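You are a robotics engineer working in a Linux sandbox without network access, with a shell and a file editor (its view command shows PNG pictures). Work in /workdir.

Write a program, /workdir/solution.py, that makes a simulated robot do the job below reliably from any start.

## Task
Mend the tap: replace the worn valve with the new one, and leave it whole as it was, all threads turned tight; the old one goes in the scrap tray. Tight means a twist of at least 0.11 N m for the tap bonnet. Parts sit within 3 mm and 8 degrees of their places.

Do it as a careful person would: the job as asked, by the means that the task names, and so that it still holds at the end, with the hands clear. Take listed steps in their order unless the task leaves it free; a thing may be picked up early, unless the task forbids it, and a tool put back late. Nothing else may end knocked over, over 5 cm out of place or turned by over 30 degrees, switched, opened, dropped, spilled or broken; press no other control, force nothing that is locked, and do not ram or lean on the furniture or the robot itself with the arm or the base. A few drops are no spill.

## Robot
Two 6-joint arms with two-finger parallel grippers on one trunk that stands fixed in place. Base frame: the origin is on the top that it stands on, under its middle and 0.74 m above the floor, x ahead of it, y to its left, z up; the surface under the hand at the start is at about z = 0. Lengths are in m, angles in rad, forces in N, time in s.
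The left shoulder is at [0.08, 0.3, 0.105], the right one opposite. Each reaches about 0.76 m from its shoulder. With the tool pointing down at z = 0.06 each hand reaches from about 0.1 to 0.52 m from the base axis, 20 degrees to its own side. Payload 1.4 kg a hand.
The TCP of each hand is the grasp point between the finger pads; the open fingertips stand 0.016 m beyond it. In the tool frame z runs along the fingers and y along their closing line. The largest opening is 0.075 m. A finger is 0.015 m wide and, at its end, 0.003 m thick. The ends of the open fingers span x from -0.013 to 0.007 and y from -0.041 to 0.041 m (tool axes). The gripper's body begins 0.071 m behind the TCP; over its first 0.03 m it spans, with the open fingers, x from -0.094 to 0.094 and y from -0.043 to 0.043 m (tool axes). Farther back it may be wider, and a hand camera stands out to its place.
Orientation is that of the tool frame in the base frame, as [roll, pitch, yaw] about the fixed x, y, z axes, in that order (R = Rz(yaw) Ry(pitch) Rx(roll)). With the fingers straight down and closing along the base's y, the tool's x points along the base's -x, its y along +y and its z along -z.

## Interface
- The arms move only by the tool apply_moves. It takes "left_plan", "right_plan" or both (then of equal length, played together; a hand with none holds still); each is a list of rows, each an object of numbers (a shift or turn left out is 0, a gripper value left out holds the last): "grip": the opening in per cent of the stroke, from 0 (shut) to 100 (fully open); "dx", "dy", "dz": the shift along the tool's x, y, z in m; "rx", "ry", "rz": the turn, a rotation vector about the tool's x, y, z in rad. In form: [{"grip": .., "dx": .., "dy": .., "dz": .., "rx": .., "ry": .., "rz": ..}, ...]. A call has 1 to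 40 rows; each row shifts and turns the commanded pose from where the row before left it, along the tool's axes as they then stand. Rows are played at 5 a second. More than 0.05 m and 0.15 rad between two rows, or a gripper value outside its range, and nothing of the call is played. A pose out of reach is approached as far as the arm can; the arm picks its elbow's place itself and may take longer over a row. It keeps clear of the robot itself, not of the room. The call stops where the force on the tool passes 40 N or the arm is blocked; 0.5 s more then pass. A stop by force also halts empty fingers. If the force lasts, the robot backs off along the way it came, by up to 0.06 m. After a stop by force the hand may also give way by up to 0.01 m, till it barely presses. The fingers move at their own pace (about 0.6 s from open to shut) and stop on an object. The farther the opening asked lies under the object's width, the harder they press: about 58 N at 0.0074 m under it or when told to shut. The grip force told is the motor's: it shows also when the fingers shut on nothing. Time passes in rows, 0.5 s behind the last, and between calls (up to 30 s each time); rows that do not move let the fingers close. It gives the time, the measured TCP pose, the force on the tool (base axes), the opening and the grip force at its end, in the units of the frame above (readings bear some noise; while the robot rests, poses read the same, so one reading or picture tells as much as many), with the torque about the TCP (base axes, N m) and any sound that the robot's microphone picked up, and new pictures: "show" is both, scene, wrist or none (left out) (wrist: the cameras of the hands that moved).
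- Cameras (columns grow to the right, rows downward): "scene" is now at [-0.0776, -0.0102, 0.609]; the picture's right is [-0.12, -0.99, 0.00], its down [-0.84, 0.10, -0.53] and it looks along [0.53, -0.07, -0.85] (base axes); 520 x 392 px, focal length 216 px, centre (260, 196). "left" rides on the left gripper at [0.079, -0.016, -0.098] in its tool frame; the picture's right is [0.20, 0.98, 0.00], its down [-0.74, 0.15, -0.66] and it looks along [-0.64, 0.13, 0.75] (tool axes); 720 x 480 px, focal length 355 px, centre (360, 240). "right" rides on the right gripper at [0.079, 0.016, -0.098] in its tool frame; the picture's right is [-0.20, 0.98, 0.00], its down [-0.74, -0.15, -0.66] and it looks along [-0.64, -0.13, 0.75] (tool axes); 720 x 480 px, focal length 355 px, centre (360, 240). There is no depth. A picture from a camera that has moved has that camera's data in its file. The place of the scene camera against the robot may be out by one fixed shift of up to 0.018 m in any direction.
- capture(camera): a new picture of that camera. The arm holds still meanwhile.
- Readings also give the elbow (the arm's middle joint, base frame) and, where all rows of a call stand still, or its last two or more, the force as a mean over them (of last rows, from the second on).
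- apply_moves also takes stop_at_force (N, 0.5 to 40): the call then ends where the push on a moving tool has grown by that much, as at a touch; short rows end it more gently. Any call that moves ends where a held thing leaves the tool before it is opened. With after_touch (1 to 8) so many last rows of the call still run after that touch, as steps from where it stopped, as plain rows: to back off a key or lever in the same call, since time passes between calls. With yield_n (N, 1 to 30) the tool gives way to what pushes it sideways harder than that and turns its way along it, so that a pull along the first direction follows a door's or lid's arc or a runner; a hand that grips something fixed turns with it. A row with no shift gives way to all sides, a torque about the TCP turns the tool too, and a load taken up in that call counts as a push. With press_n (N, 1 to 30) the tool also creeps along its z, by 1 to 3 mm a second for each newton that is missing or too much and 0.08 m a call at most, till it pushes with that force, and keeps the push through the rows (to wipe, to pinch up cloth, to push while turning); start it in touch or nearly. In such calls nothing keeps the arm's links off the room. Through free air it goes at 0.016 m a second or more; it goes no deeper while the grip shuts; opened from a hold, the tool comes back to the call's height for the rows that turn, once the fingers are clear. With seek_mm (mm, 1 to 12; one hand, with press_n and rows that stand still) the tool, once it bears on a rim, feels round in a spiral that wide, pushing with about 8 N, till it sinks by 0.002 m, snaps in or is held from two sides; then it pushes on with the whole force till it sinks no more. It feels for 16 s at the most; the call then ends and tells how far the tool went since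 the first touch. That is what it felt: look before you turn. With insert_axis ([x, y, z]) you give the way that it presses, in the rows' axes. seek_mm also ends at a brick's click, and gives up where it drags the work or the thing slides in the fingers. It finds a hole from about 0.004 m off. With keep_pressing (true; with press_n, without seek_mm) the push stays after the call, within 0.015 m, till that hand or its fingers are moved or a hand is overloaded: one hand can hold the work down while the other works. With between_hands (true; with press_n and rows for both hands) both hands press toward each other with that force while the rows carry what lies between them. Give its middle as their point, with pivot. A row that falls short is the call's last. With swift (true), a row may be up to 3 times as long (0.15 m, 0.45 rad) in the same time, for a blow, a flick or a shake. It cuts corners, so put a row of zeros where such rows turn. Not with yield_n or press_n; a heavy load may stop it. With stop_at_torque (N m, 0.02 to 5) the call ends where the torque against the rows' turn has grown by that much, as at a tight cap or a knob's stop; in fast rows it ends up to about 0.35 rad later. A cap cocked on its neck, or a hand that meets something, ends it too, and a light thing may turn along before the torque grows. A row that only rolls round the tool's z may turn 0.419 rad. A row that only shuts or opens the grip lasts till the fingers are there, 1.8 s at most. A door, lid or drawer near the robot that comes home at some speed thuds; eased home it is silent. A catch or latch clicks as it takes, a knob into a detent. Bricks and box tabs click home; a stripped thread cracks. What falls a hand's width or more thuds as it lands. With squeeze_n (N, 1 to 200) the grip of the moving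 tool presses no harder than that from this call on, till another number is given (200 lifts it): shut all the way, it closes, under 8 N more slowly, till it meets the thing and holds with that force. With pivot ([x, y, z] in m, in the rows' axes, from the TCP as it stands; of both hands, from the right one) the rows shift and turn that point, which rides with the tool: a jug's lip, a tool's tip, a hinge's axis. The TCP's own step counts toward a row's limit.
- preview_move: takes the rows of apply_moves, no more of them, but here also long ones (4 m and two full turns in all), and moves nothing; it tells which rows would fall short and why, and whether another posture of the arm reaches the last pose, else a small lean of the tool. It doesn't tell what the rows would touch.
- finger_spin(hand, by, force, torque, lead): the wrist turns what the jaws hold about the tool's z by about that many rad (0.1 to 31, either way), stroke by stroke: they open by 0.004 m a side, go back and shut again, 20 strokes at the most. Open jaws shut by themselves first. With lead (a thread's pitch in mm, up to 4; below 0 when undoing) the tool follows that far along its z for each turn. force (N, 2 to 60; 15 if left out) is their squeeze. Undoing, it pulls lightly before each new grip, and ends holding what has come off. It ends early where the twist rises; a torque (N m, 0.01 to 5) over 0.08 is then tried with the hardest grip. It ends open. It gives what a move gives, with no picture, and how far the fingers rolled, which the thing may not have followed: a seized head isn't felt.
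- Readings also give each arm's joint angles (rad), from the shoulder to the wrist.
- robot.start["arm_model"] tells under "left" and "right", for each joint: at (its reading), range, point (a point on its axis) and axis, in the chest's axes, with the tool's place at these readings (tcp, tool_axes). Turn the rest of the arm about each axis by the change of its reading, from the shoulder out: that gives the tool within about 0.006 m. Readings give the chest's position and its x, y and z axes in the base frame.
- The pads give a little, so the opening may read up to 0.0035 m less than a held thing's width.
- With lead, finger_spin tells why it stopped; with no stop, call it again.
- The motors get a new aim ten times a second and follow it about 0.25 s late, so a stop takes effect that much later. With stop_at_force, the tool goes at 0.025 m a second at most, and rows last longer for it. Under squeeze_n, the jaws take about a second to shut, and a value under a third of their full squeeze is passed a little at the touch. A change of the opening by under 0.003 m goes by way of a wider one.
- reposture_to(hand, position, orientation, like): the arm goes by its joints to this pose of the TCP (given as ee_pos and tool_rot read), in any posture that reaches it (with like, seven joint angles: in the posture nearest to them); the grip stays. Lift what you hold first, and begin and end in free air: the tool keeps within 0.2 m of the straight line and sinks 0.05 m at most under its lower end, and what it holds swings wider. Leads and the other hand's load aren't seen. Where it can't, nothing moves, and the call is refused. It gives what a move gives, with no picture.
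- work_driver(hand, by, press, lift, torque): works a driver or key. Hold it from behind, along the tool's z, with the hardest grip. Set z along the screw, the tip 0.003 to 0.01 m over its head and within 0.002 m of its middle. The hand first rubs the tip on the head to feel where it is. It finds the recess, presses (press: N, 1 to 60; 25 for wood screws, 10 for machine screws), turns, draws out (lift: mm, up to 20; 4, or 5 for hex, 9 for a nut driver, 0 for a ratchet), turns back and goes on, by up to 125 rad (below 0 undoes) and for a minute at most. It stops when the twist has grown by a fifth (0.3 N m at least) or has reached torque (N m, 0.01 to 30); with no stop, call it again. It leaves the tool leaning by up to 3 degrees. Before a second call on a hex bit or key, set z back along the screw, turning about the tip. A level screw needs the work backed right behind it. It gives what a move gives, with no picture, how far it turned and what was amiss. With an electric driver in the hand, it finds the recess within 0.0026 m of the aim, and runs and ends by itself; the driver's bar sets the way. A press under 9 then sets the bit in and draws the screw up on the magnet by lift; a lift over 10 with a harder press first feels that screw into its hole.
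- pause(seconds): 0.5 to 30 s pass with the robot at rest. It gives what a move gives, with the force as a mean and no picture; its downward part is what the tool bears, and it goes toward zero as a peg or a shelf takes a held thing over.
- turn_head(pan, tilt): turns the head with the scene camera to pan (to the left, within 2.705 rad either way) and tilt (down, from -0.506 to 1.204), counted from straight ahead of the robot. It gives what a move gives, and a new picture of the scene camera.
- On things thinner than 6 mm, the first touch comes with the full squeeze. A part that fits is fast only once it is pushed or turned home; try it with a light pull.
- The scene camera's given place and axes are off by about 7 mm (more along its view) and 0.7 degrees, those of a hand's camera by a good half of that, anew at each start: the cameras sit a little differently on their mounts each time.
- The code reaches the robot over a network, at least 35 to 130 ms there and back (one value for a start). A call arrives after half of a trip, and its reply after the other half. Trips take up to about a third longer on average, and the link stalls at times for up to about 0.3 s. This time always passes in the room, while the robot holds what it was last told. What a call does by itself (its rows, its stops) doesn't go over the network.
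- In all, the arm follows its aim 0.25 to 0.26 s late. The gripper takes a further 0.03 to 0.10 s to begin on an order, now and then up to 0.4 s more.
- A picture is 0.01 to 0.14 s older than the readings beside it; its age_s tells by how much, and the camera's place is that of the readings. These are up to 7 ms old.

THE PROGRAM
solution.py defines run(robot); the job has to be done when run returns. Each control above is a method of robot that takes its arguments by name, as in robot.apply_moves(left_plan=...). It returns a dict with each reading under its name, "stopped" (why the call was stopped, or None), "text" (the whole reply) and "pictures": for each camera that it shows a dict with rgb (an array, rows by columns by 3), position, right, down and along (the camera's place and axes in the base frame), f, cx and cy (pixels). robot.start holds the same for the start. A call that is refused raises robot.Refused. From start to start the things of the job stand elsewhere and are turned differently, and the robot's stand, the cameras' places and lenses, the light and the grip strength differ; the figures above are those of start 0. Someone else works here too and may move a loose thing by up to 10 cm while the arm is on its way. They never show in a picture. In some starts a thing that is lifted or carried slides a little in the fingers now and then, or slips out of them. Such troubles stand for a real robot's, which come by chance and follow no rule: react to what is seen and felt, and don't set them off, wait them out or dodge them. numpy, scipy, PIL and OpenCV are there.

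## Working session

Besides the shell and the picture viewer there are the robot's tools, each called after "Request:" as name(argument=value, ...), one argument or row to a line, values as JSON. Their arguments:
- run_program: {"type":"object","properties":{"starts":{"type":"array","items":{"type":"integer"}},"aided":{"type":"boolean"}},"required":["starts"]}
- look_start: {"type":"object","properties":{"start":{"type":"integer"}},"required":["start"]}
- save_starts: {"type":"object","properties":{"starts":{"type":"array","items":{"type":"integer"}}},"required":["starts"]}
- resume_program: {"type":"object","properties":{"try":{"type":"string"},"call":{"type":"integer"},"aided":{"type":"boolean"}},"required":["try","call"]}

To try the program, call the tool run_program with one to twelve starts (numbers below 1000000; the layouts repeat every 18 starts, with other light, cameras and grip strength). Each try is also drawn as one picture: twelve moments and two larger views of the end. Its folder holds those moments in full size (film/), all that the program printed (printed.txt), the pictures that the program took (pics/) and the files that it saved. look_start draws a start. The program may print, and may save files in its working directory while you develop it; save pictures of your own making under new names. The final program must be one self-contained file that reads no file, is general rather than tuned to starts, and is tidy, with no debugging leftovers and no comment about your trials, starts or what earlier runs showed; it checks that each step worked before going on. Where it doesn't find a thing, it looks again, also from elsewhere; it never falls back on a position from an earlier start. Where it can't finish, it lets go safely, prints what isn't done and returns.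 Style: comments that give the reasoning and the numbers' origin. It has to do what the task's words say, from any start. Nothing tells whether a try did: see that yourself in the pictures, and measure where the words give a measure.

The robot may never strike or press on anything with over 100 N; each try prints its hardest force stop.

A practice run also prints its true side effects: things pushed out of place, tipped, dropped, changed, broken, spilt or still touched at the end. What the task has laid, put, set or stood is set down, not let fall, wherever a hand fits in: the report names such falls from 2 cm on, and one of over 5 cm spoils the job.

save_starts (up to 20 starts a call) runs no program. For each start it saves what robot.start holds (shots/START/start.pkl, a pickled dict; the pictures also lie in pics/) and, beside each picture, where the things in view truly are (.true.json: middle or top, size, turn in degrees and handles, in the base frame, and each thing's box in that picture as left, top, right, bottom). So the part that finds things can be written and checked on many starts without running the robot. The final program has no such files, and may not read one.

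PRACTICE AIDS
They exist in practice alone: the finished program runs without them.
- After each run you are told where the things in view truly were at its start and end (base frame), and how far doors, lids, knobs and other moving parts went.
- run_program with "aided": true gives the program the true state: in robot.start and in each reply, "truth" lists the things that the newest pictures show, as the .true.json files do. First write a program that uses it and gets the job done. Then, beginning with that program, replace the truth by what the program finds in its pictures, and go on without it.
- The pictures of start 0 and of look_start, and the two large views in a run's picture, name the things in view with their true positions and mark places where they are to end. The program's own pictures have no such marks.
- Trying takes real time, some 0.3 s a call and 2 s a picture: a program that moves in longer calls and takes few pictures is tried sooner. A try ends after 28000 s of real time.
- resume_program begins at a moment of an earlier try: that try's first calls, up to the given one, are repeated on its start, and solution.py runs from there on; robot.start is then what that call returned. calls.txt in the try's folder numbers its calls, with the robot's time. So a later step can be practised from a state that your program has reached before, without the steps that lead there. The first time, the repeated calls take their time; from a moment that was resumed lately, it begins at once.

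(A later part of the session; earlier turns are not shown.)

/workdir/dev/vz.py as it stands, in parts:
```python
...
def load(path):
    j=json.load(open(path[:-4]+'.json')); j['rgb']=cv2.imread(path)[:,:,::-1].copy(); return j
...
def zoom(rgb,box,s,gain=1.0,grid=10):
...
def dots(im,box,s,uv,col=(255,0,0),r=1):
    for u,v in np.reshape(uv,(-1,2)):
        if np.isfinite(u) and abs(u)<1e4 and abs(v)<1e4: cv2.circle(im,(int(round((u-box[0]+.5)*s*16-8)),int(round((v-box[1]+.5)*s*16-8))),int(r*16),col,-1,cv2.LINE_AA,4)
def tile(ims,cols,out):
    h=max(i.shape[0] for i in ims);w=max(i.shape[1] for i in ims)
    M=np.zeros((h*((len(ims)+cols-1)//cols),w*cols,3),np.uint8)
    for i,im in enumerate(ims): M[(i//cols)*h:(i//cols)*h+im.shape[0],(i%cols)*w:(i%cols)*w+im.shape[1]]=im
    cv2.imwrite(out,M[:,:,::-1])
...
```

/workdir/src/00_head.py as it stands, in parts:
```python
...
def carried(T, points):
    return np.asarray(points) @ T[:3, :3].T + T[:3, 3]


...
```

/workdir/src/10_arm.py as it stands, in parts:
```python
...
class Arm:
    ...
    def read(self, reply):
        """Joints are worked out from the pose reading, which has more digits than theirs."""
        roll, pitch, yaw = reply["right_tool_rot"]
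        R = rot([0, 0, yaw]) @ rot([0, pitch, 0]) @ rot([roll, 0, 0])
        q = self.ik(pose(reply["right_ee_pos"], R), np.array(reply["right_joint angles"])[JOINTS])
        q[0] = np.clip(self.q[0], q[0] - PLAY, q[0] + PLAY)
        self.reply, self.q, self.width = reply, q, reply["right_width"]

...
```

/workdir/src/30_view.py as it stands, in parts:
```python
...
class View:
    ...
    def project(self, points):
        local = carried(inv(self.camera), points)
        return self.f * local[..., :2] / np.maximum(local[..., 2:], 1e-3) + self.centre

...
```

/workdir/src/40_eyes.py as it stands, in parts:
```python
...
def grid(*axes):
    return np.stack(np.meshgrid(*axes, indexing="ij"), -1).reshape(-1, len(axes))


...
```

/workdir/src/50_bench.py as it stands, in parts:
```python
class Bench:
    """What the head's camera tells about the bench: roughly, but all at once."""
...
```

View /tmp/a.png

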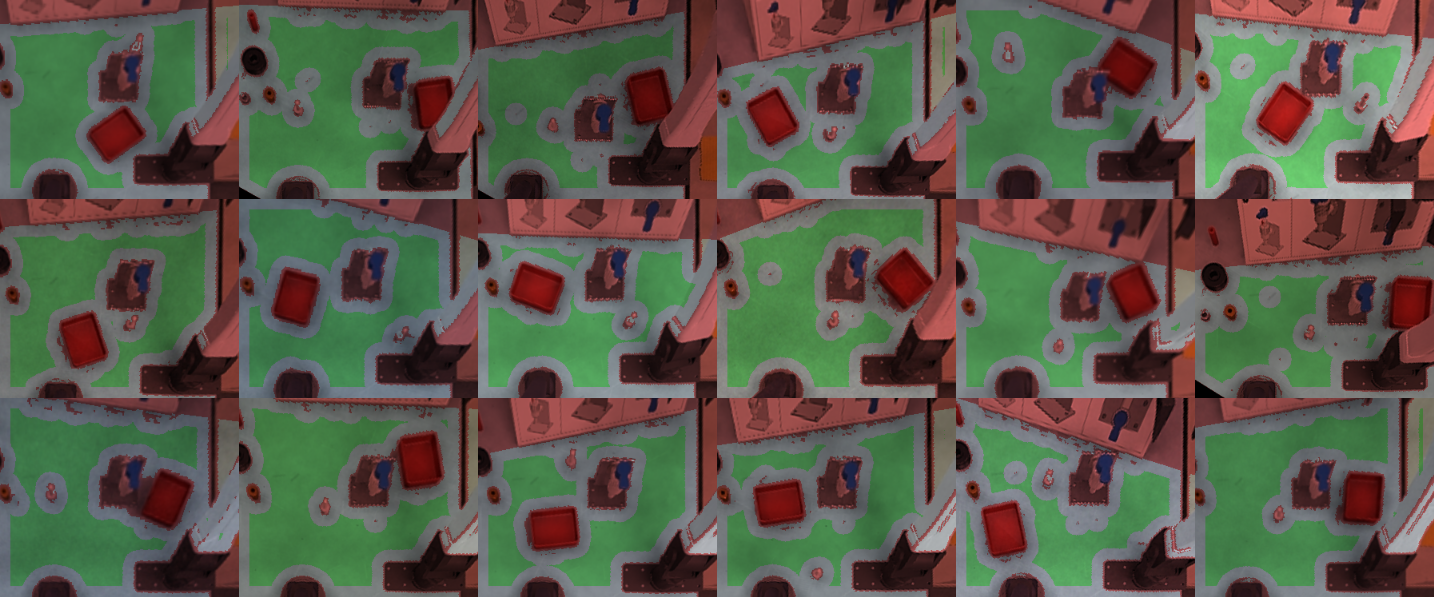

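```bash
cd /workdir; cat > /tmp/l.py <<'E'
import sys,glob,pickle,time,json
sys.path.insert(0,'/workdir/dev')
exec(''.join(open(f).read() for f in sorted(glob.glob('/workdir/src/[0-5]*.py'))))
import vz
ims=[]
for s in [0,9]:
    st=pickle.load(open(f'shots/{s}/start.pkl','rb')); p=st['pictures']['scene']; b=Bench(p); v=b.view
    box=(150,20,400,200); im=vz.zoom(v.rgb,box,3,grid=0)
    for run,z,c in((0,0,(255,255,0)),(.1,.265,(255,0,0)),(.14,.265,(0,255,0)),(.18,.265,(0,0,255))):
        vz.dots(im,box,3,v.project(carried(b.leaflet,grid([run],np.linspace(-.2,.2,30),[z]))),c,2)
    ims.append(im)
vz.tile(ims,2,'/tmp/a.png')
E
python3 /tmp/l.py
```

```text
(no output)
```

View /tmp/a.png

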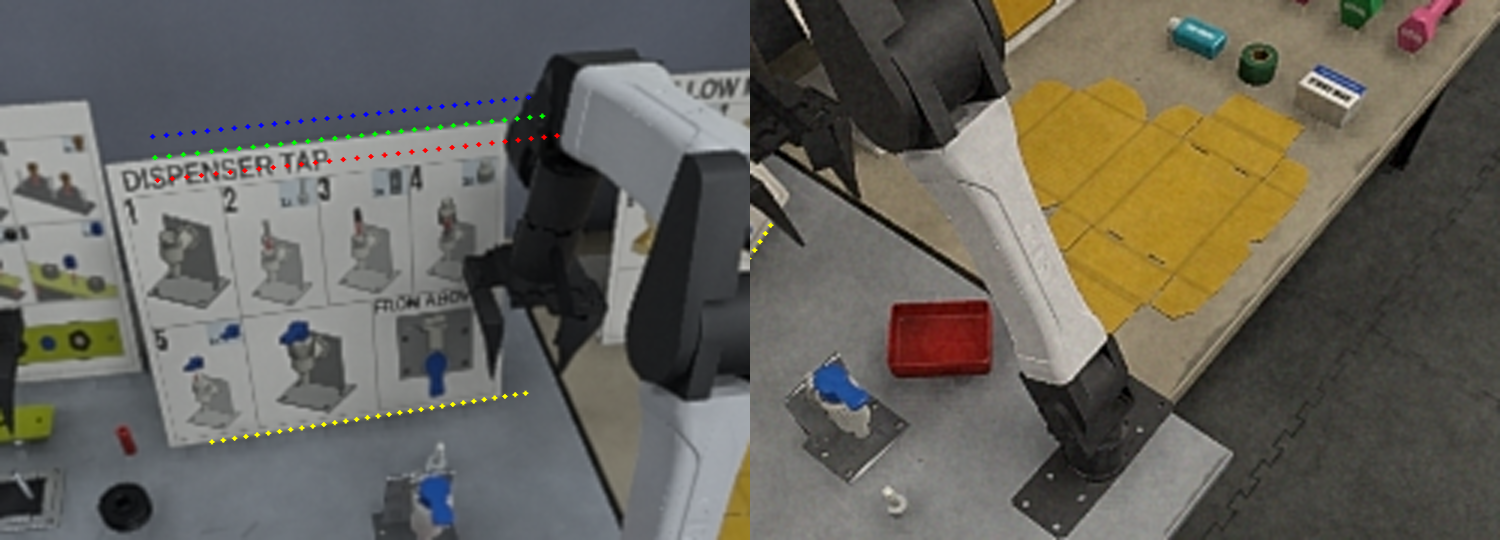

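```bash
cd /workdir; df -h . | tail -1; head -20 runs/010_start0/calls.txt; ls runs/010_start0 runs/010_start0/pics | head -30; python3 - <<'E'
import pickle
log=pickle.load(open('/workdir/runs/009_start1/log.pkl','rb'))
o=log[3][3]; print({k:v for k,v in o.items() if k not in('truth','pictures')})
out=pickle.load(open('/workdir/runs/011_start0/out.pkl','rb'))
print(out[0][3]); print(out[-1][3])
E
```

```text
/dev/vda        252G  1.9G   80G   3% /
1 1.8 s apply_moves
2 3.6 s apply_moves
3 5.0 s turn_head
4 7.4 s apply_moves
5 9.3 s apply_moves
6 11.5 s apply_moves
7 13.8 s apply_moves
8 17.4 s apply_moves
9 19.6 s apply_moves
10 21.9 s apply_moves
runs/010_start0:
calls.txt
film
film.png
log.pkl
pics
printed.txt
solution.py

runs/010_start0/pics:
000_left.json
000_left.png
000_right.json
000_right.png
000_scene.json
000_scene.png
003_scene.json
003_scene.png
005_scene.json
005_scene.png
006_scene.json
006_scene.png
007_scene.json
007_scene.png
008_scene.json
008_scene.png
009_scene.json
009_scene.png
010_scene.json
010_scene.png
{'stopped': None, 'text': 'time_s: 5.8\nleft_ee_pos: [0.3974, 0.2949, 0.1207]\nleft_tool_rot: [-3.133, -0.004, -3.14]\nleft_ft_force: [0.5, -0.4, 0.1]\nleft_mean force: [0.07, -0.07, 0.01]\nleft_ft_torque: [0.02, 0.02, 0.01]\nleft_width: 0.0749\nleft_grasp_force: 0.1\nleft_joint angles: [0.009, 0.433, 0.0, 1.314, 1.398, 1.562, 0.01]\nleft_elbow: [0.1909, 0.299, 0.3449]\nright_ee_pos: [0.2325, -0.2597, 0.15]\nright_tool_rot: [3.136, 0.002, -2.852]\nright_ft_force: [1.1, 0.5, 0.7]\nright_mean force: [1.18, 0.03, 0.75]\nright_ft_torque: [0.03, 0.0, 0.01]\nright_width: 0.0749\nright_grasp_force: 0.1\nright_joint angles: [0.237, -0.19, 0.0, 1.897, 1.433, 1.566, -0.052]\nright_elbow: [0.031, -0.3071, 0.364]\nchest position: [-0.0001, 0.0002, 0.1048]\nchest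 axes: [[1.0, 0.0, 0.0], [0.0, 1.0, 0.0], [0.0, 0.0, 1.0]]\nhead pan, tilt: [-0.513, 0.911]', 'time_s': 5.8, 'left_ee_pos': [0.3974, 0.2949, 0.1207], 'left_tool_rot': [-3.133, -0.004, -3.14], 'left_ft_force': [0.5, -0.4, 0.1], 'left_mean force': [0.07, -0.07, 0.01], 'left_ft_torque': [0.02, 0.02, 0.01], 'left_width': 0.0749, 'left_grasp_force': 0.1, 'left_joint angles': [0.009, 0.433, 0.0, 1.314, 1.398, 1.562, 0.01], 'left_elbow': [0.1909, 0.299, 0.3449], 'right_ee_pos': [0.2325, -0.2597, 0.15], 'right_tool_rot': [3.136, 0.002, -2.852], 'right_ft_force': [1.1, 0.5, 0.7], 'right_mean force': [1.18, 0.03, 0.75], 'right_ft_torque': [0.03, 0.0, 0.01], 'right_width': 0.0749, 'right_grasp_force': 0.1, 'right_joint angles': [0.237, -0.19, 0.0, 1.897, 1.433, 1.566, -0.052], 'right_elbow': [0.031, -0.3071, 0.364], 'chest position': [-0.0001, 0.0002, 0.1048], 'chest axes': [[1.0, 0.0, 0.0], [0.0, 1.0, 0.0], [0.0, 0.0, 1.0]], 'head pan, tilt': [-0.513, 0.911]}
{'stopped': None, 'text': "right hand would fall short: row 1, 2 (row 1: the arm would meet the robot's body; short by 0.049 m and 0.489 rad; no clear posture reaches the last pose from here)", 'right hand would fall short': "row 1, 2 (row 1: the arm would meet the robot's body; short by 0.049 m and 0.489 rad; no clear posture reaches the last pose from here)", 'truth': [{'name': 'new valve', 'centre': [0.359, -0.201, 0.024], 'size': [0.021, 0.021, 0.047], 'yaw': 90.0, 'tilt': 0, 'foot_top_z': [0.0, 0.047]}, {'name': 'tap bonnet', 'centre': [0.246, -0.16, 0.104], 'size': [0.037, 0.037, 0.042], 'yaw': -90.0, 'tilt': 0, 'foot_top_z': [0.084, 0.125]}, {'name': 'tap lever', 'centre': [0.233, -0.16, 0.12], 'size': [0.029, 0.054, 0.017], 'yaw': -90.0, 'tilt': 0, 'foot_top_z': [0.111, 0.128]}, {'name': 'tap scrap', 'top': [0.143, -0.151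, 0.004], 'size': [0.079, 0.104], 'yaw': -145.0}, {'name': 'pulley frame', 'centre': [0.376, 0.36, 0.038], 'size': [0.212, 0.052, 0.066], 'yaw': -90.0, 'tilt': 0, 'foot_top_z': [0.005, 0.071]}, {'name': 'cover plate', 'centre': [0.486, 0.36, 0.015], 'size': [0.212, 0.052, 0.005], 'yaw': -90.0, 'tilt': 0, 'foot_top_z': [0.012, 0.017]}, {'name': 'cable guard', 'centre': [0.436, 0.16, 0.02], 'size': [0.016, 0.015, 0.039], 'yaw': -90.0, 'tilt': 0, 'foot_top_z': [0.0, 0.039]}, {'name': 'rubber bumper', 'centre': [0.261, 0.325, 0.009], 'size': [0.022, 0.022, 0.018], 'yaw': -90.0, 'tilt': 0, 'foot_top_z': [0.0, 0.018]}, {'name': 'star knob', 'centre': [0.261, 0.255, 0.009], 'size': [0.033, 0.031, 0.018], 'yaw': -90.0, 'tilt': 0, 'foot_top_z': [0.0, 0.018]}, {'name': 'pulley wheel', 'centre': [0.346, 0.16, 0.01], 'size': [0.058, 0.057, 0.02], 'yaw': -90.0, 'tilt': 0, 'foot_top_z': [0.0, 0.02]}, {'name': 'long spacer', 'centre': [0.261, 0.395, 0.02], 'size': [0.016, 0.015, 0.039], 'yaw': -90.0, 'tilt': 0, 'foot_top_z': [0.0, 0.039]}, {'name': 'scrap tray', 'centre': [0.143, -0.151, 0.013], 'size': [0.085, 0.11, 0.025], 'yaw': -145.0, 'tilt': 0, 'foot_top_z': [0.0, 0.025]}, {'name': 'short spacer', 'centre': [0.256, 0.185, 0.005], 'size': [0.022, 0.021, 0.01], 'yaw': -90.0, 'tilt': 0, 'foot_top_z': [0.0, 0.01]}, {'name': 'brass bush', 'centre': [0.256, 0.12, 0.014], 'size': [0.025, 0.024, 0.028], 'yaw': -90.0, 'tilt': 0, 'foot_top_z': [0.0, 0.028]}, {'name': 'pulley leaflet', 'centre': [0.665, 0.36, 0.133], 'size': [0.42, 0.193, 0.265], 'yaw': -90.0, 'tilt': 0, 'foot_top_z': [0.0, 0.265]}, {'name': 'pulley wheel', 'centre': [0.346, 0.56, 0.01], 'size': [0.058, 0.057, 0.02], 'yaw': -90.0, 'tilt': 0, 'foot_top_z': [0.0, 0.02]}], 'pictures': {}}
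{'stopped': None, 'text': 'right hand would fall short: row 1, 2 (row 1: joint 4 at its end (1 is at the shoulder); short by 0.133 m and 1.484 rad; another posture of the arm reaches the last pose)', 'right hand would fall short': 'row 1, 2 (row 1: joint 4 at its end (1 is at the shoulder); short by 0.133 m and 1.484 rad; another posture of the arm reaches the last pose)', 'truth': [{'name': 'new valve', 'centre': [0.359, -0.201, 0.024], 'size': [0.021, 0.021, 0.047], 'yaw': 90.0, 'tilt': 0, 'foot_top_z': [0.0, 0.047]}, {'name': 'tap bonnet', 'centre': [0.246, -0.16, 0.104], 'size': [0.037, 0.037, 0.042], 'yaw': -90.0, 'tilt': 0, 'foot_top_z': [0.084, 0.125]}, {'name': 'tap lever', 'centre': [0.233, -0.16, 0.12], 'size': [0.029, 0.054, 0.017], 'yaw': -90.0, 'tilt': 0, 'foot_top_z': [0.111, 0.128]}, {'name': 'tap scrap', 'top': [0.143, -0.151, 0.004], 'size': [0.079, 0.104], 'yaw': -145.0}, {'name': 'pulley frame', 'centre': [0.376, 0.36, 0.038], 'size': [0.212, 0.052, 0.066], 'yaw': -90.0, 'tilt': 0, 'foot_top_z': [0.005, 0.071]}, {'name': 'cover plate', 'centre': [0.486, 0.36, 0.015], 'size': [0.212, 0.052, 0.005], 'yaw': -90.0, 'tilt': 0, 'foot_top_z': [0.012, 0.017]}, {'name': 'cable guard', 'centre': [0.436, 0.16, 0.02], 'size': [0.016, 0.015, 0.039], 'yaw': -90.0, 'tilt': 0, 'foot_top_z': [0.0, 0.039]}, {'name': 'rubber bumper', 'centre': [0.261, 0.325, 0.009], 'size': [0.022, 0.022, 0.018], 'yaw': -90.0, 'tilt': 0, 'foot_top_z': [0.0, 0.018]}, {'name': 'star knob', 'centre': [0.261, 0.255, 0.009], 'size': [0.033, 0.031, 0.018], 'yaw': -90.0, 'tilt': 0, 'foot_top_z': [0.0, 0.018]}, {'name': 'pulley wheel', 'centre': [0.346, 0.16, 0.01], 'size': [0.058, 0.057, 0.02], 'yaw': -90.0, 'tilt': 0, 'foot_top_z': [0.0, 0.02]}, {'name': 'long spacer', 'centre': [0.261, 0.395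, 0.02], 'size': [0.016, 0.015, 0.039], 'yaw': -90.0, 'tilt': 0, 'foot_top_z': [0.0, 0.039]}, {'name': 'scrap tray', 'centre': [0.143, -0.151, 0.013], 'size': [0.085, 0.11, 0.025], 'yaw': -145.0, 'tilt': 0, 'foot_top_z': [0.0, 0.025]}, {'name': 'short spacer', 'centre': [0.256, 0.185, 0.005], 'size': [0.022, 0.021, 0.01], 'yaw': -90.0, 'tilt': 0, 'foot_top_z': [0.0, 0.01]}, {'name': 'brass bush', 'centre': [0.256, 0.12, 0.014], 'size': [0.025, 0.024, 0.028], 'yaw': -90.0, 'tilt': 0, 'foot_top_z': [0.0, 0.028]}, {'name': 'pulley leaflet', 'centre': [0.665, 0.36, 0.133], 'size': [0.42, 0.193, 0.265], 'yaw': -90.0, 'tilt': 0, 'foot_top_z': [0.0, 0.265]}, {'name': 'pulley wheel', 'centre': [0.346, 0.56, 0.01], 'size': [0.058, 0.057, 0.02], 'yaw': -90.0, 'tilt': 0, 'foot_top_z': [0.0, 0.02]}], 'pictures': {}}
```

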